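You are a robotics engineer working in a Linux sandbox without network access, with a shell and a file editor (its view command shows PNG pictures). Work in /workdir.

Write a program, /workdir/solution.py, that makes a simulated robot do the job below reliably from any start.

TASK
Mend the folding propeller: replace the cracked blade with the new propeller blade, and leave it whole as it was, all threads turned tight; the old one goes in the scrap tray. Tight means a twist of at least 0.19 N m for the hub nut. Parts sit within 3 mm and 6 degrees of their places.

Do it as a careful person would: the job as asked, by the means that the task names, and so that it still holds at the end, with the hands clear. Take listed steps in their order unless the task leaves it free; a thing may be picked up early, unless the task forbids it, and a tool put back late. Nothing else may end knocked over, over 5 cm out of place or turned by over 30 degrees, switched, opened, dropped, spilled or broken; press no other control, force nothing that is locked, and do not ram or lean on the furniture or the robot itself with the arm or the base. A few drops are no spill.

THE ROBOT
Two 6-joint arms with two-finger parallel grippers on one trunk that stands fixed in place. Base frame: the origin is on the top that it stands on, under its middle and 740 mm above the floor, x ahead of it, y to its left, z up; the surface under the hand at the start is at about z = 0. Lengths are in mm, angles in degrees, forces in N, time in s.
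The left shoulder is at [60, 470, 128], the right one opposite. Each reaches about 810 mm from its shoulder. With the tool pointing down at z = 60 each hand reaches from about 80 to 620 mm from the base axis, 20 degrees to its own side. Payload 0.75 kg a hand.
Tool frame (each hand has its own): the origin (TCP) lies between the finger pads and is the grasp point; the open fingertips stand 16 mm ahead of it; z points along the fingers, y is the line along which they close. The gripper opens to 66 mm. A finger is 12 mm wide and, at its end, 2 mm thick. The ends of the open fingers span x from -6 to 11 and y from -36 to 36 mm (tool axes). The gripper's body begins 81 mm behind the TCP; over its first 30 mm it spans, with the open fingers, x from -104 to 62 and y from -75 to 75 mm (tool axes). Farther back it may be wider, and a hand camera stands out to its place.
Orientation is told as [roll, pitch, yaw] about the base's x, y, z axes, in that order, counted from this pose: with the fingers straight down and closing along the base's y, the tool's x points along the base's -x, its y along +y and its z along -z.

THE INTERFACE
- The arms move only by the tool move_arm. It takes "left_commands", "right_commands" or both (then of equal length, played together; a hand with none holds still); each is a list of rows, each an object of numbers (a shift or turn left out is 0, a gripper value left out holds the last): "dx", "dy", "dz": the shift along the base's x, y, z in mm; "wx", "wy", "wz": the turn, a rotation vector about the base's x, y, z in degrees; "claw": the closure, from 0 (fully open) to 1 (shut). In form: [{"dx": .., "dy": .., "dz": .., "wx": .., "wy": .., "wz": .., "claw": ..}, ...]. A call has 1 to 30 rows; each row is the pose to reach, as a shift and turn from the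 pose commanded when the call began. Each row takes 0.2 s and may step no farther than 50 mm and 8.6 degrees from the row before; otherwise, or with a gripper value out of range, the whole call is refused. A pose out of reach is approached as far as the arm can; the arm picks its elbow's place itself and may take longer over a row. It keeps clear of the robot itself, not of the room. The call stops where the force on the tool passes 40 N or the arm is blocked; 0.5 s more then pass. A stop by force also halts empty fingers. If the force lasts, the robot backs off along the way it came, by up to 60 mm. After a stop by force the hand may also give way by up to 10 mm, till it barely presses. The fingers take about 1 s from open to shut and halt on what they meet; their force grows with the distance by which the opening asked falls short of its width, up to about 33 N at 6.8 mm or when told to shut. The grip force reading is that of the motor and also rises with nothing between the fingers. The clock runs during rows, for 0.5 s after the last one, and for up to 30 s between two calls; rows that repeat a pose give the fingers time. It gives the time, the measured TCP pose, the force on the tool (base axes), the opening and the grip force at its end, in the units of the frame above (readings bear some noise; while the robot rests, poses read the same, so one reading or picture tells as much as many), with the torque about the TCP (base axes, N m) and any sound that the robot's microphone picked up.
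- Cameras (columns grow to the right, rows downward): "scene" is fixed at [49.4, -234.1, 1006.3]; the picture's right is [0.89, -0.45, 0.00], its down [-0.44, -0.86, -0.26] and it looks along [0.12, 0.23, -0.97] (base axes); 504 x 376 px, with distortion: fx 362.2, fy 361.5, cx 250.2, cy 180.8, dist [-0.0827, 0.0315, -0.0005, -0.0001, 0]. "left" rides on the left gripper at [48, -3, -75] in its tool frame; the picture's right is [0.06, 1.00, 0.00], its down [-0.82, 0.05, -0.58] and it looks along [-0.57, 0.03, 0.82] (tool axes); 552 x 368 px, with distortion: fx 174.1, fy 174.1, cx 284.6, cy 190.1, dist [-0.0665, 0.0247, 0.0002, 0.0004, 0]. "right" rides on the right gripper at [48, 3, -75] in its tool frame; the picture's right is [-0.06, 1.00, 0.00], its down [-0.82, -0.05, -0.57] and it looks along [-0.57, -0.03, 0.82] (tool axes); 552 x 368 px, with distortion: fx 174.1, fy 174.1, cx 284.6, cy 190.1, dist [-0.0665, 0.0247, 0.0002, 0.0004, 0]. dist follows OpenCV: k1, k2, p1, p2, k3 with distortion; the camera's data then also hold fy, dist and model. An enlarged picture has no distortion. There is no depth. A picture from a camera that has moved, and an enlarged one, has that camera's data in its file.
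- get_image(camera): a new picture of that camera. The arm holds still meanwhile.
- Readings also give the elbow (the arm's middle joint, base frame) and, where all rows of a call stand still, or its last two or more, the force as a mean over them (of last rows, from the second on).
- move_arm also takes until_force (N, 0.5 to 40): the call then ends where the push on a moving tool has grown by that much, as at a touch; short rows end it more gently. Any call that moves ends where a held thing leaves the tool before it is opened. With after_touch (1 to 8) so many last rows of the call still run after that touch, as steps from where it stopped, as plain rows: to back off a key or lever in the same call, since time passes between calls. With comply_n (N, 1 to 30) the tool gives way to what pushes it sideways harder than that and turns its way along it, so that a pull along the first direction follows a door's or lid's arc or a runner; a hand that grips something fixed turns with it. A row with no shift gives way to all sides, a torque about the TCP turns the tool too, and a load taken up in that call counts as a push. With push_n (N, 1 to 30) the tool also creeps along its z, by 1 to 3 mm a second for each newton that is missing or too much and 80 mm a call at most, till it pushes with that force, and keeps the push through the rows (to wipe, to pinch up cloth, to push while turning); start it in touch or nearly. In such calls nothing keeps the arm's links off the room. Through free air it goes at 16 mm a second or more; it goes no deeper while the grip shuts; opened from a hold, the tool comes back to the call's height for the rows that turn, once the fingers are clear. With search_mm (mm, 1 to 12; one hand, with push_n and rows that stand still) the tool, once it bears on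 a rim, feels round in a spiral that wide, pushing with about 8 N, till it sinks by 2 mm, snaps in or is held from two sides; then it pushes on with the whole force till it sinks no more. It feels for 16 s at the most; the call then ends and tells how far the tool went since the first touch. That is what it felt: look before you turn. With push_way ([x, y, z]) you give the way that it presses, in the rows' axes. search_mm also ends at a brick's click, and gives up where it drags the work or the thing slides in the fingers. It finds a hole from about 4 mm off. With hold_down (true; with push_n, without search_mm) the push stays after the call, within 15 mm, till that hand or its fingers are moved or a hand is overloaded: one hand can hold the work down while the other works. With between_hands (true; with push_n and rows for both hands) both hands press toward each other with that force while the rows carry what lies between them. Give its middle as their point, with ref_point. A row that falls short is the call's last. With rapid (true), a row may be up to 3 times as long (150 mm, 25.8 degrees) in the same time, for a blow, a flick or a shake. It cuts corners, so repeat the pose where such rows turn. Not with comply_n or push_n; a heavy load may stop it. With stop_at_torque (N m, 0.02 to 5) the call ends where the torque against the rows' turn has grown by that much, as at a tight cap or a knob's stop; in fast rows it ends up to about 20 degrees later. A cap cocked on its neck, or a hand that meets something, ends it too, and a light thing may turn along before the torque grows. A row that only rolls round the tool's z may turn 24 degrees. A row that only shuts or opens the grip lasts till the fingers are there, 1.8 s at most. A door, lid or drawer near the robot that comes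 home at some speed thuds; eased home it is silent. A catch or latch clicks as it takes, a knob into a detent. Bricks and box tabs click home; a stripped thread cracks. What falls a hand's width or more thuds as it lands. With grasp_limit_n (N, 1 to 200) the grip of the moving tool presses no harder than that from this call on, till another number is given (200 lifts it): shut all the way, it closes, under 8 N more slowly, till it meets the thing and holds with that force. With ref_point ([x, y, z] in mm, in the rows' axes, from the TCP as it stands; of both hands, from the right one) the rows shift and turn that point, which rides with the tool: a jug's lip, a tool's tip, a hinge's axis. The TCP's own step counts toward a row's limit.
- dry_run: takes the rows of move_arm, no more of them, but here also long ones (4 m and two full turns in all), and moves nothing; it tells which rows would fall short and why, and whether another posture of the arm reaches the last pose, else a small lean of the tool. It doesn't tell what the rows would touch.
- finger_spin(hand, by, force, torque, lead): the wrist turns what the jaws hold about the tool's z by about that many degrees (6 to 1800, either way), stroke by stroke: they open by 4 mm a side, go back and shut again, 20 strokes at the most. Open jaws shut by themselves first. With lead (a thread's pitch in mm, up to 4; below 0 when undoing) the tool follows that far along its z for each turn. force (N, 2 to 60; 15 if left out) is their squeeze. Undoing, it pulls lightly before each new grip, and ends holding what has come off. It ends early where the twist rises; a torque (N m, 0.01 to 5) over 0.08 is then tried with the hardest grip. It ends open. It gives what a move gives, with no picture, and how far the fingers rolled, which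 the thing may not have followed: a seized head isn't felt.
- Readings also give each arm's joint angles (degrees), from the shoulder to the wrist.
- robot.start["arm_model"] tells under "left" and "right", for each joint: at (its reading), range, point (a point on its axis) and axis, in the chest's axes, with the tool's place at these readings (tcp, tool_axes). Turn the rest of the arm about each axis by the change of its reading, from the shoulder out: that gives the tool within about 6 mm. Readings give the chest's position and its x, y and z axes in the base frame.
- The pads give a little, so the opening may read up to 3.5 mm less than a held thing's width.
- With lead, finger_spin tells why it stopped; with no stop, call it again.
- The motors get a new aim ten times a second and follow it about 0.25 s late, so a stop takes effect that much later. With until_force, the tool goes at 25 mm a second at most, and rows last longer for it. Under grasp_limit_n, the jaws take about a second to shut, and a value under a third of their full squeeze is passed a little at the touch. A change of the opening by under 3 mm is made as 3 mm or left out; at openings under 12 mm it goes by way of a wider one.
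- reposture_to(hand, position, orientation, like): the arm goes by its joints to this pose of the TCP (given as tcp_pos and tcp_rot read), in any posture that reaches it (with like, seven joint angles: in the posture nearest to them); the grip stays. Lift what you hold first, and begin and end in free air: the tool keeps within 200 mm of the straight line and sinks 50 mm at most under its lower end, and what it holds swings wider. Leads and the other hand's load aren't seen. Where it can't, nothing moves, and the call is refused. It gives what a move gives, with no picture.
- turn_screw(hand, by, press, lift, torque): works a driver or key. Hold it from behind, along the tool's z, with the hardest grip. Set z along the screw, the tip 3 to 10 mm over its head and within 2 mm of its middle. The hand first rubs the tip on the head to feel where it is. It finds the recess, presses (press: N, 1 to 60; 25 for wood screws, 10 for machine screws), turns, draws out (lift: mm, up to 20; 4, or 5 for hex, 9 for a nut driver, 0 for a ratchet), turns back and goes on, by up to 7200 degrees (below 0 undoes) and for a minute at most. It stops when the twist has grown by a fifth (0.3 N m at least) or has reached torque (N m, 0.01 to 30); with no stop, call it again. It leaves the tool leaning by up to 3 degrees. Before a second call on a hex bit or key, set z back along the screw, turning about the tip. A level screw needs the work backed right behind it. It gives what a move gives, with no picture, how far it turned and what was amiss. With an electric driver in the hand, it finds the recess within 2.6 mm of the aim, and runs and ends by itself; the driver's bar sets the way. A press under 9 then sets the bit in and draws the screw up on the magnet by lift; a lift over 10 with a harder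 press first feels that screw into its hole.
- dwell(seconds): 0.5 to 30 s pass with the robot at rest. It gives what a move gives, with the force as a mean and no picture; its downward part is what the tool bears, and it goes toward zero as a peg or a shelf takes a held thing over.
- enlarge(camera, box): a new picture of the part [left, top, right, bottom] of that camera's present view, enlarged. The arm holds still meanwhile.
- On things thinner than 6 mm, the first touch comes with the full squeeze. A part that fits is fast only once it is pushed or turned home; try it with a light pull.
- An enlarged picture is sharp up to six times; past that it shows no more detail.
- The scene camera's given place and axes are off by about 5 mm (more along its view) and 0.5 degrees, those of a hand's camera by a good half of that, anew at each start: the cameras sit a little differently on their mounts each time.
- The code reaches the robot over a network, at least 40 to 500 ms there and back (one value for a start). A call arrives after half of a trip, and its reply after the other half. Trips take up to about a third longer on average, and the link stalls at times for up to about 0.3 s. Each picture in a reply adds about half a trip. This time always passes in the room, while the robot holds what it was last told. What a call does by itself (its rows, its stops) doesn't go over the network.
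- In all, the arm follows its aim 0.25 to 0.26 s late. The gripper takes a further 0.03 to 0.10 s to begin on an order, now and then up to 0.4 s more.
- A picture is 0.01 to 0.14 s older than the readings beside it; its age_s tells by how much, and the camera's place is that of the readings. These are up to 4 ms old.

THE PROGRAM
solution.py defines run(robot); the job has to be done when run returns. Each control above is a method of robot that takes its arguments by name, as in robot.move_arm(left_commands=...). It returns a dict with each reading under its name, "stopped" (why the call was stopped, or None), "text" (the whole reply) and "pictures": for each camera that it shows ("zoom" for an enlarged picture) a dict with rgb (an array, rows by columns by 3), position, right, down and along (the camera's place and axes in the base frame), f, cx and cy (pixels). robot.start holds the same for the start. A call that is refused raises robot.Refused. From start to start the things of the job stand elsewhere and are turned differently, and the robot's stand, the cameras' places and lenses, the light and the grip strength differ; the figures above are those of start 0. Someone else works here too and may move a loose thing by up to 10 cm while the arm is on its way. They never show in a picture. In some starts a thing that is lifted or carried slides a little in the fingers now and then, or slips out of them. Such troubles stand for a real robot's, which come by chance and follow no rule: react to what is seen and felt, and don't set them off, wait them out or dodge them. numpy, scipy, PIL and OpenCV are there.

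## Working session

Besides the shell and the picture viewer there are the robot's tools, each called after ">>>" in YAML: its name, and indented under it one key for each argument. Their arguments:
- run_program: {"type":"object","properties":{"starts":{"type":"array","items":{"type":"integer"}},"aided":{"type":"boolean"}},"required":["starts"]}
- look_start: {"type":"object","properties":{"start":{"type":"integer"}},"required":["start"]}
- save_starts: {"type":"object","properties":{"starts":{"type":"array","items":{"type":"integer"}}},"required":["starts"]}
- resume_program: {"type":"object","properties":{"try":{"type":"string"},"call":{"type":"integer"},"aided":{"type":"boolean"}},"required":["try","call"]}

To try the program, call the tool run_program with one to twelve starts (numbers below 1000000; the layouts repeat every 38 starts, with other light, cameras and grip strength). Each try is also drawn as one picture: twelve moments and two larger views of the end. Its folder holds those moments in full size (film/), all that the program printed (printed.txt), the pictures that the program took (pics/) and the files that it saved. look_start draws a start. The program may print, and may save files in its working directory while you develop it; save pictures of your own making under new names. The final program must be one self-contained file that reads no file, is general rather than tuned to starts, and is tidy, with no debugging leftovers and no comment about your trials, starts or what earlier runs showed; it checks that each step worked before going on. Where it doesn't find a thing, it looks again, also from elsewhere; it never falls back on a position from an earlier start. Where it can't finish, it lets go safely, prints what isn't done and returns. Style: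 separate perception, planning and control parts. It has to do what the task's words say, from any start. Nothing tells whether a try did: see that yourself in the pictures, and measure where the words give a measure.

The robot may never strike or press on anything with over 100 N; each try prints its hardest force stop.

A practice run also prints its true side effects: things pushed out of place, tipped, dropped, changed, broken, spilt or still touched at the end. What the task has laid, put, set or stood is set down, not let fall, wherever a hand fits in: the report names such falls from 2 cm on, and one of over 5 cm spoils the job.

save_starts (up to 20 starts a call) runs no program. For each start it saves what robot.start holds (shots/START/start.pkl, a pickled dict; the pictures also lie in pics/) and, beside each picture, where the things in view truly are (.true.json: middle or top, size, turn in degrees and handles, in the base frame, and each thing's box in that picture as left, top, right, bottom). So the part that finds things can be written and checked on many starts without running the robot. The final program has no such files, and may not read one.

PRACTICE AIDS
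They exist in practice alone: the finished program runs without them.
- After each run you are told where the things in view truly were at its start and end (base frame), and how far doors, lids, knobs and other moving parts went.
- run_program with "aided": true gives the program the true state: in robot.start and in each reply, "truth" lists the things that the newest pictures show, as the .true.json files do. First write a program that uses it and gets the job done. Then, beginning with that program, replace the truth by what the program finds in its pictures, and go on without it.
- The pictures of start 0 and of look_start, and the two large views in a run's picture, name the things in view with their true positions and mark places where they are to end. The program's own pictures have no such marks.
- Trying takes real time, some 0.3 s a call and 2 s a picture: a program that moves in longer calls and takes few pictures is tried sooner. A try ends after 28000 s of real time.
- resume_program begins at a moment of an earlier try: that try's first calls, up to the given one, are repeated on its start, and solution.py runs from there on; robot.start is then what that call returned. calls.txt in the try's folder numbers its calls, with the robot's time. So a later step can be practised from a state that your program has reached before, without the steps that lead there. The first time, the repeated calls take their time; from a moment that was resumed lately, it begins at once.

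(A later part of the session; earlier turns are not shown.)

```bash
cd /workdir; cat b.sh; wc -l dev/p*.py; cat dev/p0_geom.py dev/p1_vision.py
```

```text
#!/bin/bash
cd /workdir/dev; cat p0_geom.py p1_vision.py p2_shapes.py p3_find.py p4_arm.py p5_plan.py p6_skills.py p7_job.py dbg.py "$@" > ../solution.py; python3 -m py_compile ../solution.py
  103 dev/p0_geom.py
  308 dev/p1_vision.py
  111 dev/p2_shapes.py
  194 dev/p3_find.py
  269 dev/p4_arm.py
  202 dev/p5_plan.py
  415 dev/p6_skills.py
  237 dev/p7_job.py
   10 dev/pic.py
 1849 total
import copy
from collections import namedtuple
from itertools import product

import cv2
import numpy as np
from scipy.spatial.transform import Rotation

# ============================================================================
# Geometry. A pose is a 4 x 4 matrix; lengths are in mm, angles in degrees.
# ============================================================================

X, Y, Z = np.eye(3)
FINGERS_DOWN = np.diag([-1.0, 1.0, -1.0])


def turn(vector):
    return Rotation.from_rotvec(np.asarray(vector, float), degrees=True).as_matrix()


def turn_vector(rotation):
    return Rotation.from_matrix(rotation).as_rotvec(degrees=True)


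def pose(place=(0, 0, 0), rotation=None):
    out = np.eye(4)
    out[:3, 3] = place
    if rotation is not None:
        out[:3, :3] = rotation
    return out


def flat_pose(place, yaw=0.0):
    return pose(place, turn(yaw * Z))


def tool_pose(place, yaw=0.0):
    """The tool with its fingers straight down."""
    return pose(place, turn(yaw * Z) @ FINGERS_DOWN)


def inverse(p):
    return pose(-p[:3, :3].T @ p[:3, 3], p[:3, :3].T)


def carry(p, points):
    return np.asarray(points, float) @ p[:3, :3].T + p[:3, 3]


def shifted(p, shift):
    return pose(p[:3, 3] + shift, p[:3, :3])


def gap(goal, now):
    """Shift and turn that take one pose to the other, as six numbers."""
    return np.r_[goal[:3, 3] - now[:3, 3], turn_vector(goal[:3, :3] @ now[:3, :3].T)]


def stepped(p, step):
    return pose(p[:3, 3] + step[:3], turn(step[3:]) @ p[:3, :3])


def at_height(p, z):
    return shifted(p, (z - p[2, 3]) * Z)


def on_table(p):
    return flat_pose((p[0, 3], p[1, 3], 0), yaw_of(p))


def line_through(poses, shift, angle):
    """Poses on straight lines through the given ones, no more than this shift and this angle apart."""
    line = [poses[0]]
    for last, goal in zip(poses, poses[1:]):
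        step = gap(goal, last)
        count = int(np.ceil(max(norm(step[:3]) / shift, norm(step[3:]) / angle, 1e-6)))
        line += [stepped(last, step * k / count) for k in range(1, count + 1)]
    return line


def norm(vector):
    return float(np.linalg.norm(vector))


def unit(vectors):
    return vectors / np.maximum(np.linalg.norm(vectors, axis=-1, keepdims=True), 1e-9)


def wrap(angle, period=360.0):
    return (angle + period / 2) % period - period / 2


def bearing(vector):
    return float(np.degrees(np.arctan2(vector[1], vector[0])))


def yaw_of(p):
    return bearing(p[:3, 0])


def tilt_of(p):
    return float(np.degrees(np.arccos(np.clip(p[2, 2], -1, 1))))


# ============================================================================
# Perception: pictures, colours, and fitting a shape's outline to a picture
# ============================================================================

TABLE_COLOUR = np.array([122.0, 152.0, 132.0])


def ramp(value, low, high):
    return np.clip((value - low) / (high - low), 0, 1)


def chroma(rgb):
    logs = np.log(rgb + 6.0)
    return logs[..., 0] - logs[..., 1], logs[..., 2] - logs[..., 1]


def colours(rgb):
    """How well each pixel matches each of the job's materials, from 0 to 1."""
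    red, blue = chroma(rgb)
    light = rgb.max(-1)
    green = -red - blue
    bluish = ramp(blue - red, 0.45, 0.9) * ramp(blue, 0.05, 0.2)
    warm = ramp(-blue, 0.15, 0.3) * ramp(light, 60, 90)
    return {
        "table": ramp(green, 0.14, 0.24) * ramp(-red, 0.02, 0.1) * ramp(blue, 0.06, -0.02)
        * ramp(-blue, 0.5, 0.35) * ramp(light, 35, 55),
        "orange": warm * ramp(red, 0.28, 0.45) * ramp(red + blue, 0.55, 0.35),
        "wood": warm * ramp(red, 0.02, 0.1) * ramp(red, 0.45, 0.3) * ramp(-blue, 1.0, 0.75),
        "red": ramp(red, 0.45, 0.65) * ramp(red + blue, 0.35, 0.55) * ramp(light, 35, 55),
        "blue": bluish,
        "pale": ramp(np.hypot(red, blue), 0.3, 0.17) * ramp(green, 0.24, 0.14) * ramp(light, 75, 105),
        "dark": ramp(light, 100, 75) * (1 - bluish),
        "light": ramp(light, 85, 110),
    }


def camera_gain(picture):
    """The gains that take a camera's cast and exposure out, by the table top: the greenest large area in view."""
    few = cv2.blur(np.asarray(picture["rgb"], np.float32), (4, 4))[::4, ::4].reshape(-1, 3)
    red, blue = chroma(few)
    green = np.where((np.abs(red - blue) < 0.6) & (few[:, 1] > 50), -red - blue, -1)
    return TABLE_COLOUR / np.median(few[np.abs(green - np.percentile(green, 92)) < 0.06], 0)


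def balanced(rgb):
    """The picture with what is left of cast and shade taken out, where enough of the table top is in it."""
    rgb = rgb.astype(np.float32)
    few = rgb[::4, ::4].reshape(-1, 3)
    red, blue = chroma(few)
    top = (red < -0.1) & (red > -0.45) & (blue < -0.03) & (blue > -0.35) & (few[:, 1] > 70)
    if top.mean() < 0.03:
        return rgb
    gain = TABLE_COLOUR / np.median(few[top], 0)
    return rgb * (gain * np.clip(gain[1], 0.8, 1.4) / gain[1]).astype(np.float32)


class View:
    """One picture and its camera. 'camera' is the best known pose of that camera."""

    def __init__(self, picture, gain):
        axes = np.column_stack([picture["right"], picture["down"], picture["along"]])
        self.camera = pose(picture["position"], Rotation.from_matrix(axes).as_matrix())
        self.focal = np.array([picture["f"], picture.get("fy", picture["f"])], float)
        self.centre = np.array([picture["cx"], picture["cy"]], float)
        self.dist = np.array(picture.get("dist", np.zeros(5)), float)
        self.image = cv2.GaussianBlur(balanced(np.asarray(picture["rgb"]) * gain), (0, 0), 0.6)
        self.size = np.array(self.image.shape[1::-1])
        self.hidden = np.zeros(self.image.shape[:2], np.uint8)

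    def pixels(self, points):
        local = carry(inverse(self.camera), points)
        xy = local[..., :2] / np.maximum(local[..., 2:], 1.0)
        x, y = xy[..., 0], xy[..., 1]
        r2 = np.minimum(x * x + y * y, 4.0)
        k1, k2, p1, p2, k3 = self.dist
        radial = 1 + r2 * (k1 + r2 * (k2 + r2 * k3))
        bent = np.stack([x * radial + 2 * p1 * x * y + p2 * (r2 + 2 * x * x),
                         y * radial + p1 * (r2 + 2 * y * y) + 2 * p2 * x * y], -1)
        return bent * self.focal + self.centre

    def lookup(self, layer, pixels):
        flat = np.clip(pixels.reshape(-1, pixels.shape[-2], 2), -9, 9999).astype(np.float32)
        found = cv2.remap(layer, flat, None, cv2.INTER_LINEAR, borderMode=cv2.BORDER_REPLICATE)
        return found.reshape(pixels.shape[:-1] + layer.shape[2:])

    def shows(self, pixels):
        inside = np.all((pixels > 1) & (pixels < self.size - 2), -1)
        return inside & (self.lookup(self.hidden, pixels) == 0)

    def hide(self, pixels, margin=0):
        """Marks the convex patch round these pixels as covered by something nearer."""
        patch = cv2.convexHull(np.clip(pixels, -9999, 9999).round().astype(np.int32))
        cv2.fillConvexPoly(self.hidden, patch, 255)
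        if margin:
            cv2.polylines(self.hidden, [patch], True, 255, int(2 * margin) + 1)

    def within(self, frame):
        """This view with its camera told in another frame."""
        view = copy.copy(self)
        view.camera = inverse(frame) @ self.camera
        return view

    def without(self, points, margin=2.0):
        """This view with a convex body, and some millimetres round it, left out."""
        view = copy.copy(self)
        view.hidden = self.hidden.copy()
        view.hide(view.pixels(points), margin * view.scale(points.mean(0)))
        return view

    def scale(self, point):
        """Pixels to a millimetre at this point."""
        return self.focal[0] / max(carry(inverse(self.camera), point)[2], 40.0)


def ring(radius, z, centre=(0, 0), count=40):
    angle = np.arange(count) * 2 * np.pi / count
    return np.c_[centre[0] + radius * np.cos(angle), centre[1] + radius * np.sin(angle), np.full(count, z)]


def lathe(profile, centre=(0, 0)):
    return np.vstack([ring(radius, z, centre) for radius, z in profile])


def slab(length, width, heights, corner=0.0):
    arc = np.linspace(0, np.pi / 2, 6 if corner else 1)
    return np.array([(sx * (length / 2 - corner) + corner * np.cos(t),
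                      sy * (width / 2 - corner) + corner * np.sin(t), z)
                     for k, (sx, sy) in enumerate([(1, 1), (-1, 1), (-1, -1), (1, -1)])
                     for t in arc + k * np.pi / 2 for z in heights])


class Contour:
    """A line that parts one material (on its inner side) from others."""

    def __init__(self, vertices, inside, outside, step, keep=None, weight=1.0):
        self.vertices = np.asarray(vertices, float)
        self.inside, self.outside = inside.split(), outside.split()
        self.step, self.keep, self.weight = step, keep, weight
        self.place = pose()

    def at(self, place, weight=1.0):
        moved = copy.copy(self)
        moved.place, moved.weight = place @ self.place, self.weight * weight
        return moved

    def line(self, eye):
        return self.vertices

    def outline(self, eye):
        """Evenly spread points of the line as seen from eye, and its direction at each."""
        line = self.line(carry(inverse(self.place), eye))
        legs = np.diff(line, axis=0)
        ends = np.r_[0, np.cumsum(np.linalg.norm(legs, axis=1))]
        marks = np.arange(self.step / 2, ends[-1], self.step)
        leg = np.searchsorted(ends, marks, "right") - 1
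        ways = unit(legs)[leg]
        points = line[leg] + ways * (marks - ends[leg])[:, None]
        kept = self.keep(points) if self.keep else slice(None)
        return carry(self.place, points[kept]), ways[kept] @ self.place[:3, :3].T


class Solid(Contour):
    """The silhouette of a convex body."""

    def line(self, eye):
        rays = unit(self.vertices - eye)
        ahead = unit(rays.mean(0))
        for _ in range(40):
            widest = rays[np.argmin(rays @ ahead)]
            if widest @ ahead > 0.2:
                break
            ahead = unit(ahead + 0.2 * widest)
        side = unit(np.cross(ahead, X if abs(ahead[0]) < 0.8 else Y))
        flat = np.c_[rays @ side, rays @ np.cross(ahead, side)] / np.maximum(rays @ ahead, 0.01)[:, None]
        loop = cv2.convexHull((flat * 1000).astype(np.float32), returnPoints=False)[:, 0]
        return self.vertices[np.r_[loop, loop[0]]]


class Loft(Contour):
    """The silhouette of a long body, given as cross-sections along its x."""

    def line(self, eye):
        rays, (dy, dz) = self.vertices - eye, -eye[1:]
        angle = np.arctan2(dy * rays[..., 2] - dz * rays[..., 1], dy * rays[..., 1] + dz * rays[..., 2])
        k = np.arange(len(rays))
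        return np.vstack([self.vertices[k, angle.argmax(1)], self.vertices[k, angle.argmin(1)][::-1]])


def find_edges(view, contour, place, reach):
    """Looks across a contour, up to reach pixels to either side, for its change of material.

    Gives the contour's points in view, the pixels of the edges found, their normals and their weights."""
    points, ways = contour.outline(carry(inverse(place), view.camera[:3, 3]))
    at = view.pixels(carry(place, points))
    seen = view.shows(at) if len(at) else []
    if not np.any(seen):
        return np.zeros((0, 3)), np.zeros((0, 2)), np.zeros((0, 2)), np.zeros(0)
    points, at = points[seen], at[seen]
    way = unit(view.pixels(carry(place, points + 0.1 * ways[seen])) - at)
    normal = np.c_[way[:, 1], -way[:, 0]]
    steps = np.arange(-2 * round(reach) - 8, 2 * round(reach) + 9) / 2
    spots = at[:, None] + steps[None, :, None] * normal[:, None]
    rgb = sum(view.lookup(view.image, spots + k * way[:, None]) for k in (-0.8, 0, 0.8)) / 3
    kinds, shown = colours(rgb), view.shows(spots)
    inner = np.max([kinds[k] for k in contour.inside], 0) * shown
    outer = np.max([kinds[k] for k in contour.outside], 0) * shown * (1 - inner)
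    slope = np.linalg.norm(np.gradient(rgb, axis=1), axis=-1)
    middle = np.arange(8, len(steps) - 8)
    fits = (inner[:, middle - 3] + inner[:, middle - 5]) * (outer[:, middle + 3] + outer[:, middle + 5]) / 4
    best = (fits * slope[:, middle] * np.exp(-0.5 * (steps[middle] / reach) ** 2)).argmax(1)
    window = middle[best][:, None] + np.arange(-3, 4)
    peak = np.take_along_axis(slope, window, 1)
    sharp = peak[:, 3] / np.maximum(peak.max(1), 1e-6)
    weight = ramp(fits[np.arange(len(at)), best], 0.25, 0.6) * ramp(peak[:, 3], 1.5, 4) * ramp(sharp, 0.5, 0.8)
    peak = np.maximum(peak - 0.5 * peak.max(1, keepdims=True), 0) + 1e-9
    offset = (peak * steps[window]).sum(1) / peak.sum(1)
    return points, at + offset[:, None] * normal, normal, weight


Fit = namedtuple("Fit", "pose support count doubt")


def fit(views, shape, guess, spread, reach=6.0, start=None):
    """The pose near guess at which the shape's contours lie on the edges in the views.

    spread: how far the guess may be off, in three shifts and three turns. reach: how far to look, in mm.
    The result also tells the share and number of points that met an edge, and the doubt left in the pose."""
    spread = np.asarray(spread, float)
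    step = np.zeros(6) if start is None else gap(start, guess)
    for stage in (1.0, 0.7, 0.45, 0.25, 0.1, 0.0, 0.0):
        place, edges = stepped(guess, step), []
        for view in views:
            width = float(np.clip(reach * stage * view.scale(place[:3, 3]), 2.0, 30.0))
            found = [find_edges(view, contour, place, width) for contour in shape]
            trust = np.concatenate([np.full(len(f[0]), c.weight) for c, f in zip(shape, found)])
            noise = max(0.3 + view.focal[0] / 3000, width / 6)
            edges.append((view, noise, trust, *map(np.concatenate, zip(*found))))
        weight = np.concatenate([e[-1] for e in edges])
        trust = np.concatenate([e[2] for e in edges])

        def misses(trial):
            moved = stepped(guess, trial)
            return np.concatenate([((view.pixels(carry(moved, points)) - spots) * normals).sum(1) / noise
                                   for view, noise, _, points, spots, normals, _ in edges])

        for _ in range(4):
            miss = misses(step)
            slopes = np.array([(misses(step + 0.01 * axis) - miss) / 0.01 for axis in np.eye(6)]).T
            share = 0.25 * weight * trust / (1 + miss ** 2)
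            stiffness = slopes.T @ (slopes * share[:, None]) + np.diag(spread ** -2.0)
            step = step - np.linalg.solve(stiffness, slopes.T @ (share * miss) + step / spread ** 2)
    met = int(np.sum((weight > 0.3) & (np.abs(misses(step)) < 2.5)))
    return Fit(stepped(guess, step), met / max(len(weight), 1), met, np.sqrt(np.diag(np.linalg.inv(stiffness))))


def top_view(view, z, middle, radius, cell):
    """The colours on the level z round a point as maps (rows along x), and the cells' places."""
    offsets = np.arange(-round(radius / cell), round(radius / cell) + 1) * cell
    xs, ys = np.meshgrid(middle[0] + offsets, middle[1] + offsets, indexing="ij")
    points = np.stack([xs, ys, np.full_like(xs, z)], -1)
    spots = view.pixels(points)
    local = carry(inverse(view.camera), points)
    shown = view.shows(spots) & (local[..., 2] > 0.45 * np.linalg.norm(local, axis=-1))
    maps = {k: v * shown for k, v in colours(view.lookup(view.image, spots)).items()}
    return {**maps, "shown": shown}, points


def stencils(outlines, yaws, half, cell):
    """A footprint drawn on a map's grid, once for each yaw."""
    for yaw in yaws:
        inside = np.zeros((2 * half + 1,) * 2, np.uint8)
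        for outline in outlines:
            corners = carry(flat_pose((0, 0, 0), yaw), outline)[:, 1::-1] / cell + half
            cv2.fillPoly(inside, [np.round(corners * 16).astype(np.int32)], 1, shift=4)
        yield inside


def search(view, material, ground, outlines, z, middle, radius, yaws, cell=2.5, allowed=None):
    """The three best level poses, with their scores, at which a footprint is of a material and has ground round it.

    A part of the footprint may be out of view or behind something dark, such as an arm. allowed(points) tells
    where the thing can be."""
    half = int(max(np.linalg.norm(o[:, :2], axis=1).max() for o in outlines) / cell) + 6
    maps, points = top_view(view, z, middle, radius + half * cell, cell)
    paint, floor = (np.max([maps[k] for k in kinds.split()], 0) for kinds in (material, ground))
    clear = np.max([maps["shown"] - maps["dark"], paint, floor], 0)

    def share(layer, patch):
        patch = (patch / patch.sum()).astype(np.float32)
        met, seen = (cv2.matchTemplate(m.astype(np.float32), patch, cv2.TM_CCORR) for m in (layer, clear))
        return met / (0.3 + 0.7 * np.maximum(seen, 0.4))

    scores = np.array([share(paint, inside) * share(floor, cv2.dilate(inside, disc(5)) - cv2.dilate(inside, disc(2)))
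                       for inside in stencils(outlines, yaws, half, cell)])
    if allowed:
        scores *= allowed(points[half:-half, half:-half])
    found = []
    for _ in range(3):
        k, row, column = np.unravel_index(scores.argmax(), scores.shape)
        found.append((float(scores[k, row, column]), flat_pose(points[row + half, column + half], yaws[k])))
        near = max(half // 3, 4)
        scores[:, max(row - near, 0):row + near + 1, max(column - near, 0):column + near + 1] = -1
    return found


def disc(radius):
    return cv2.getStructuringElement(cv2.MORPH_ELLIPSE, (2 * radius + 1,) * 2)
```

```bash
cd /workdir; cat dev/p2_shapes.py dev/p3_find.py
```

```text
# ============================================================================
# Perception: the shapes of the things. The stand's origin is on the table under
# the shaft, its y along the blades; a part's origin is under its middle (a
# blade's under its hole), with x along the part.
# ============================================================================

PIN_OFFSET, PIN_TOP, SHAFT_TOP = 26.0, 60.0, 86.0
BLADE_SEAT, BAR_SEAT, NUT_SEAT = 45.0, 53.0, 62.0
THREAD_START, THREAD_PITCH = 69.1, 1.25
REST_HEIGHT, TRAY_FLOOR, TRAY_RIM, BLADE_MIDDLE = 24.0, 4.0, 28.0, 77.0

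BLADE_SECTIONS = [(12, 8.4, 8), (20, 8.7, 8), (28, 10.9, 6), (38, 14.2, 3), (50, 16.8, 1.4), (62, 18.2, 1.2),
                  (74, 18.9, 1), (86, 17.9, 1), (100, 16.8, 1), (115, 14.6, 1), (130, 12.6, 1), (142, 10.1, 0.8),
                  (152, 7.7, 0.6), (159, 4.8, 0.5), (163.5, 1.4, 0.5)]
WING_BODY = np.array([[(x, -half, 0), (x, half, 0), (x, half, top), (x, -half, top)]
                      for x, half, top in BLADE_SECTIONS])
ROOT_BODY = lathe([(10.45, 0), (10.45, 8)])
BAR_BODY = slab(73.6, 24, (0, 9), 6.0)
NUT_BODY = lathe([(13, 0), (13, 14.5)])
SPINNER_BODY = lathe([(17.97, 0), (17.97, 25.5), (17.3, 29.4), (15.4, 33.4), (13.1, 37), (11, 40), (8, 42.5), (1, 46)])
TRAY_BODY = slab(230, 100, (0, TRAY_RIM), 6.0)
TRAY_WALLS = [wall * side for wall in (slab(230, 4, [TRAY_RIM]) + 48 * Y, slab(4, 100, [TRAY_RIM]) + 113 * X)
              for side in (1, (-1, -1, 1))]
STAND_BODY = slab(80, 390, (0, 55))
STAND_BLOCKS = [slab(80, 300, [7]), ring(31, BLADE_SEAT), ring(4, SHAFT_TOP)]
STAND_BLOCKS += [block * side for block in (slab(48, 20, [BLADE_SEAT]) + 131 * Y, ring(3, PIN_TOP) + PIN_OFFSET * Y)
                 for side in (1, (1, -1, 1))]
BLADE_FOOTPRINT = np.vstack([WING_BODY[:, 0], WING_BODY[::-1, 1], ring(10.45, 0, count=12)[2:11]])

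ANYTHING = "table pale wood red dark blue orange"


def other_than(material):
    return ANYTHING.replace(material, "")


WING = [Loft(WING_BODY, "orange", other_than("orange"), 2.0)]
BLADE = WING + [Solid(ROOT_BODY, "orange", other_than("orange"), 0.6, keep=lambda p: p[:, 0] < 6)]
BAR = [Solid(BAR_BODY, "blue", other_than("blue"), 1.0)]
KNURL = np.array([ring(12.15 if k % 2 else 13.05, 14.1, count=48)[k % 48] for k in range(48, -1, -1)])
NUT = [Contour(KNURL, "pale", other_than("pale"), 0.62),
       Solid(ring(4.25, 14.5), other_than("pale"), "pale", 0.7)]
NUT_FROM_SIDE = [Solid(lathe([(12.8, 4), (12.8, 14.5)]), "pale", other_than("pale"), 0.7),
                 Solid(lathe([(7.8, 0), (7.8, 4)]), "pale", other_than("pale"), 0.7, keep=lambda p: p[:, 2] < 3.5)]
SPINNER = [Solid(SPINNER_BODY, "pale", other_than("pale"), 1.0)]
TRAY = [Solid(TRAY_BODY, "red", "table pale", 3.0)]

PLATE = [Solid(slab(79.7, 300, [6.6]), "pale", "table", 3.0)]
MOTOR = [Solid(lathe([(30.8, 28), (30.8, 36)]), "dark", "pale table", 1.5, keep=lambda p: abs(p[:, 0]) > 17)]
MOTOR += [Solid(carry(flat_pose((0, 0, 39), angle), slab(10, 6, [0]) + 21 * X), "orange", "dark", 1.2,
                keep=lambda p: abs(p[:, 0]) > 16) for angle in (15, 45, 135, 165, 195, 225, 315, 345)]

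BLADE_SEATS = [flat_pose((0, side * PIN_OFFSET, BLADE_SEAT), side * 90) for side in (1, -1)]
STAND = PLATE + MOTOR + [WING[0].at(seat, 0.25) for seat in BLADE_SEATS]

# A finger's silhouette, in the tool's frame with the jaws shut.
FINGER_EDGE = np.array([(11.8, 13.65, -4), (9.0, 1.4, 16), (9.0, 0, 16), (-1.2, 0, 16), (-8.45, 2.0, -4)])


def finger_edges(opening):
    edge = FINGER_EDGE + opening / 2 * Y
    return edge[::-1], edge * (1, -1, 1)


class Part:
    """A loose part: how it looks, how it is gripped, and where it was last known to be.

    bodies are convex and together cover it; it is found by its footprint at the height 'sight'. It looks the
    same after a turn by 'period' (0: any turn). It goes onto a pin or shaft that ends at the height 'tip'; its
    hole meets that end with its underside at the height 'mouth'. 'toppled' is how it lies on its side."""

    def __init__(self, name, material, shape, bodies, footprint, sight, period, width, grip,
                 tip=SHAFT_TOP, recess=0.0, toppled=None):
        self.name, self.material, self.shape, self.bodies = name, material, shape, bodies
        self.footprint, self.sight, self.period, self.toppled = footprint, sight, period, toppled
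        self.width, self.grip, self.tip, self.mouth = width, np.array(grip, float), tip, tip - recess
        self.points, self.is_blade = np.vstack(bodies), shape is BLADE
        self.seat = self.pose = None
        self.mounted = self.lost = self.fallen = False

    def on_side(self, place):
        return tilt_of(place) > 50

    def fit(self, views, guess, spread, reach):
        """Fits the part's shape to the views. A round part keeps the guess's turn about its axis."""
        if self.period:
            return fit(views, self.shape, guess, spread, reach)
        if self.shape is not NUT:
            best = fit(views, self.shape, guess, spread, reach)
        elif unit(carry(inverse(guess), views[0].camera[:3, 3]))[2] < 0.5:
            best = fit(views, NUT_FROM_SIDE, guess, spread, reach)
        else:
            best = max((fit(views, NUT, guess @ flat_pose((0, 0, 0), twist), [*spread[:5], 4], reach)
                        for twist in (0, 5, 10)), key=lambda found: found.count)
        return best._replace(pose=best.pose @ flat_pose((0, 0, 0), -yaw_of(inverse(guess) @ best.pose)))


def blade(name):
    bodies = [ROOT_BODY, WING_BODY[:3].reshape(-1, 3), WING_BODY[2:].reshape(-1, 3)]
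    return Part(name, "orange", BLADE, bodies, BLADE_FOOTPRINT, 3, 360, 18.0, (20.5, 0, 17.5), PIN_TOP)


def hub_parts():
    return (Part("clamp bar", "blue", BAR, [BAR_BODY], slab(74, 24, [0], 6), 8, 180, 24.0, (3, 0, 18),
                 toppled=pose(12 * Z, turn(90 * X)) @ pose(-4.5 * Z)),
            Part("hub nut", "pale", NUT, [NUT_BODY], ring(12, 0), 14, 0, 25.5, (1, 0, 19.5),
                 toppled=pose(13 * Z, turn(90 * Y)) @ pose(-7.25 * Z)),
            Part("spinner", "pale", SPINNER, [SPINNER_BODY], ring(19, 0), 24, 0, 36.0, (2.5, 0, 26), recess=18,
                 toppled=pose(18.4 * Z, turn(114 * Y)) @ pose(-23 * Z)))


# ============================================================================
# Perception: finding things
# ============================================================================

WORK_AREA = (230.0, 0.0), 480.0


def find_stand(view, middle, radius, yaws):
    """The stand's pose, found by the blades on it and borne out by its own edges; None if it is not seen."""
    footprints = [carry(seat, BLADE_FOOTPRINT) for seat in BLADE_SEATS]
    guesses = search(view, "orange", "pale table blue dark red", footprints, BLADE_SEAT, middle, radius, yaws)
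    found = max((fit([view], STAND, on_table(guess), [15, 15, 3, 1, 1, 4], 14) for _, guess in guesses),
                key=lambda found: found.count)
    log('find stand', [round(g[0], 2) for g in guesses], six(found.pose), found.support, found.count)  #DBG
    return on_table(found.pose) if found.count > 240 else None


def sightings(view, part, middle, radius, allowed, fallen):
    """The fits of a part to a view, near a point. A part that has fallen may lie on anything, and anyhow."""
    levels, ground = [TRAY_FLOOR, REST_HEIGHT] if part.is_blade else [0.0], "table wood red"
    if fallen:
        levels, ground = [TRAY_FLOOR, REST_HEIGHT, BLADE_SEAT] if part.period else [2.0], other_than(part.material)
    yaws, cell = np.arange(0, part.period or 1, 4.0), 2.5 if part.period else 1.5
    guesses = [(score, shifted(place, -part.sight * Z)) for z in levels for score, place in
               search(view, part.material, ground, [part.footprint], z + part.sight, middle, radius, yaws, cell, allowed)]
    guesses.sort(key=lambda guess: -guess[0])
    log('find', part.name, [round(g[0], 2) for g in guesses])  #DBG
    guesses = [guess for score, guess in guesses[:4] if score > max(0.3, 0.75 * guesses[0][0])]
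    if part.is_blade:
        guesses += [guess @ flat_pose((2 * BLADE_MIDDLE, 0, 0), 180) for guess in guesses]
    fits = [part.fit([view], guess, [8, 8, 4, 1, 1, 5], 8) for guess in guesses]
    if fallen:
        fits += [part.fit([view], guess, [10, 10, 15 if part.period else 3, 10, 15, 6], 12) for guess in guesses]
    if fallen and part.toppled is not None:
        fits += [part.fit([view], on_table(guess) @ flat_pose((0, 0, 0), yaw) @ part.toppled, [8, 8, 2, 2, 2, 20], 8)
                 for guess in guesses for yaw in ([0] if part.period else range(0, 360, 45))]
    for f in fits: f.support > 0.35 and log('   fit', six(f.pose), tilt_of(f.pose), f.support, f.count)  #DBG
    return [found for found in fits if found.support > (0.4 if part.period else 0.62)]


def find_tray(view, middle, radius):
    """The scrap tray's pose, with x along it; None unless a side and an end of it are seen."""
    cell, half, yaws = 4.0, 33, np.arange(0, 180, 3.0)
    maps, points = top_view(view, TRAY_RIM - 4, middle, radius + half * cell, cell)
    evidence = (maps["red"] - maps["table"]).astype(np.float32)
    scores = np.array([cv2.matchTemplate(evidence, inside.astype(np.float32), cv2.TM_CCORR) / inside.sum()
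                       for inside in stencils([slab(230, 100, [0])], yaws, half, cell)])
    k, row, column = np.unravel_index(scores.argmax(), scores.shape)
    guess = on_table(flat_pose(points[row + half, column + half], yaws[k]))
    found = fit([view], TRAY, guess, [10, 10, 2, 1, 1, 4], 14)
    log('tray', scores.max(), six(guess), six(found.pose), found.support, found.count, found.doubt); keep('tray', view, (TRAY, found.pose))  #DBG
    if scores.max() < 0.15 or found.support < 0.4 or found.doubt[:2].max() > 4:
        return None
    return on_table(found.pose)


def blemish(view, place):
    """The share of a blade's outer half that is not plain orange; None if too little of it is in view."""
    spots = np.array([(x, y, 1) for x in np.arange(70, 150, 0.5)
                      for y in np.linspace(-0.7, 0.7, 25) * np.interp(x, *np.array(BLADE_SECTIONS).T[:2])])
    pixels = view.pixels(carry(place, spots))
    rgb = view.lookup(view.image, pixels)
    kinds = colours(rgb)
    seen = view.shows(pixels) & (kinds["dark"] < 0.5)
    if seen.mean() < 0.6:
        return None
    red = chroma(rgb[seen])[0]
    return float(np.mean(red < 0.72 * np.median(red)))


class Room:
    """A map of the table: where it is bare, and where something tall may stand."""

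    CELL = 5.0

    def __init__(self, views, stand, columns):
        layers, points = zip(*[top_view(view, 0, *WORK_AREA, self.CELL) for view in views])
        self.corner, self.columns = points[0][0, 0, :2], columns

        def seen(kinds):
            found = np.max([maps[kind] for maps in layers for kind in kinds.split()], 0) > 0.4
            return cv2.morphologyEx(found.astype(np.uint8), cv2.MORPH_CLOSE, disc(1))

        on_stand = np.all(np.abs(carry(inverse(stand), points[0])[..., :2]) < STAND_BODY.max(0)[:2], -1)
        low = cv2.morphologyEx(seen("table red wood orange") | on_stand, cv2.MORPH_OPEN, disc(3))
        self.bare, self.depth = (cv2.distanceTransform(layer, cv2.DIST_L2, 5) * self.CELL
                                 for layer in (seen("table") & ~on_stand, 1 - low))

    def cells(self, points):
        return np.round((points[..., :2] - self.corner) / self.CELL).astype(int)

    def lookup(self, layer, points):
        cells = np.clip(self.cells(points), 0, len(layer) - 1)
        return layer[cells[..., 0], cells[..., 1]]

    def space(self, points):
        """How far the table is bare round each point."""
        return self.lookup(self.bare, points)

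    def is_low(self, points):
        return self.lookup(self.depth, points) < 10

    def relief(self, bodies):
        """A map of how high these convex bodies reach."""
        layer = np.zeros_like(self.bare)
        for body in sorted(bodies, key=lambda body: body[:, 2].max()):
            cv2.fillConvexPoly(layer, cv2.convexHull(self.cells(body)[:, ::-1].astype(np.int32)), body[:, 2].max())
        return layer

    def clash(self, relief, points):
        """How deep the points reach into the things of a relief."""
        tops = self.lookup(relief, points)
        return float(np.max(np.where(tops > 0, np.maximum(tops - points[..., 2], 0), 0)))

    def into_robot(self, points, wide=False):
        """How deep the points reach into the robot's own columns, or into a wide berth round them."""
        return max(0.0, *(radius + wide * berth - np.linalg.norm(points[..., :2] - middle[:2], axis=-1).min()
                          for middle, radius, berth in self.columns))

    def intrusion(self, points):
        """How deep the points reach into the robot's own columns, or over things that may be tall."""
        depth = self.lookup(self.depth, points) - 0.25 * points[..., 2]
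        return float(max(depth.max(), 2 * self.into_robot(points, wide=True)))


class Bench:
    """What is known of the table and of the things on it."""

    def __init__(self):
        self.stand = self.tray = self.room = None
        self.good, self.cracked, self.new = map(blade, ("good blade", "cracked blade", "new blade"))
        self.bar, self.nut, self.spinner = hub_parts()
        self.parts = self.good, self.cracked, self.new, self.bar, self.nut, self.spinner

    def mount(self, part, height=None):
        """Notes that a part is on its pin or shaft: seated, or else at this height."""
        part.pose = self.stand @ (part.seat if height is None else at_height(part.seat, height))
        part.mounted = True

    def landmarks(self):
        """The stand's shape, with the parts that are on it."""
        return PLATE + MOTOR + [part.shape[0].at(inverse(self.stand) @ part.pose, 0.25) for part in self.parts
                                if part.mounted and part.period]

    def others(self, part):
        return [other for other in self.parts if other is not part and other.pose is not None]

    def space(self, points, part):
        """How far it is from each point to the nearest thing on the table, this part aside."""
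        space = self.room.space(points)
        for other in self.others(part):
            spans = points[:, None, :2] - carry(other.pose, other.footprint)[:, :2]
            space = np.minimum(space, np.linalg.norm(spans, axis=-1).min(1))
        return space

    def relief(self, part):
        """A map of how high the job's things reach, this part aside."""
        things = [(self.stand, STAND_BLOCKS)] + [(other.pose, other.bodies) for other in self.others(part)]
        if self.tray is not None:
            things.append((self.tray, TRAY_WALLS))
        return self.room.relief([carry(place, body) for place, bodies in things for body in bodies])

    def find(self, view, part, middle, radius, fallen=False):
        """A part's pose in a view, leaving out the things that it could be mixed up with."""
        for other in self.others(part):
            if other.material == part.material:
                view = view.without(carry(other.pose, other.points), 4)
        if not fallen:
            view = view.without(carry(self.stand, STAND_BODY), 0)
        elif part.material == "pale":
            view = view.without(carry(self.stand, STAND_BLOCKS[0]), 2)
        fits = sightings(view, part, middle, radius, None if part.is_blade else self.room.is_low, fallen)
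        if not fits:
            keep('find', view); truth(part.name.split()[-1])  #DBG
            return None
        relief = self.relief(part)

        def rating(found):
            points = carry(found.pose, part.points)
            flat = part.period and not part.on_side(found.pose)
            underside = carry(found.pose, part.footprint)[:, 2].mean() if flat else points[:, 2].min()
            afloat = fallen and underside > self.room.lookup(relief, points).max() + 6
            return found.support ** 2 * found.count * (0.4 if afloat else 1.0)

        keep('find', view, (part.shape, max(fits, key=rating).pose)); truth(part.name.split()[-1])  #DBG
        return max(fits, key=rating).pose


def in_tray(tray, place):
    """Whether a blade at this pose lies within the tray's walls."""
    inside = np.abs(carry(inverse(tray) @ place, BLADE_FOOTPRINT)).max(0)
    return bool(np.all(inside < TRAY_BODY.max(0)))
```

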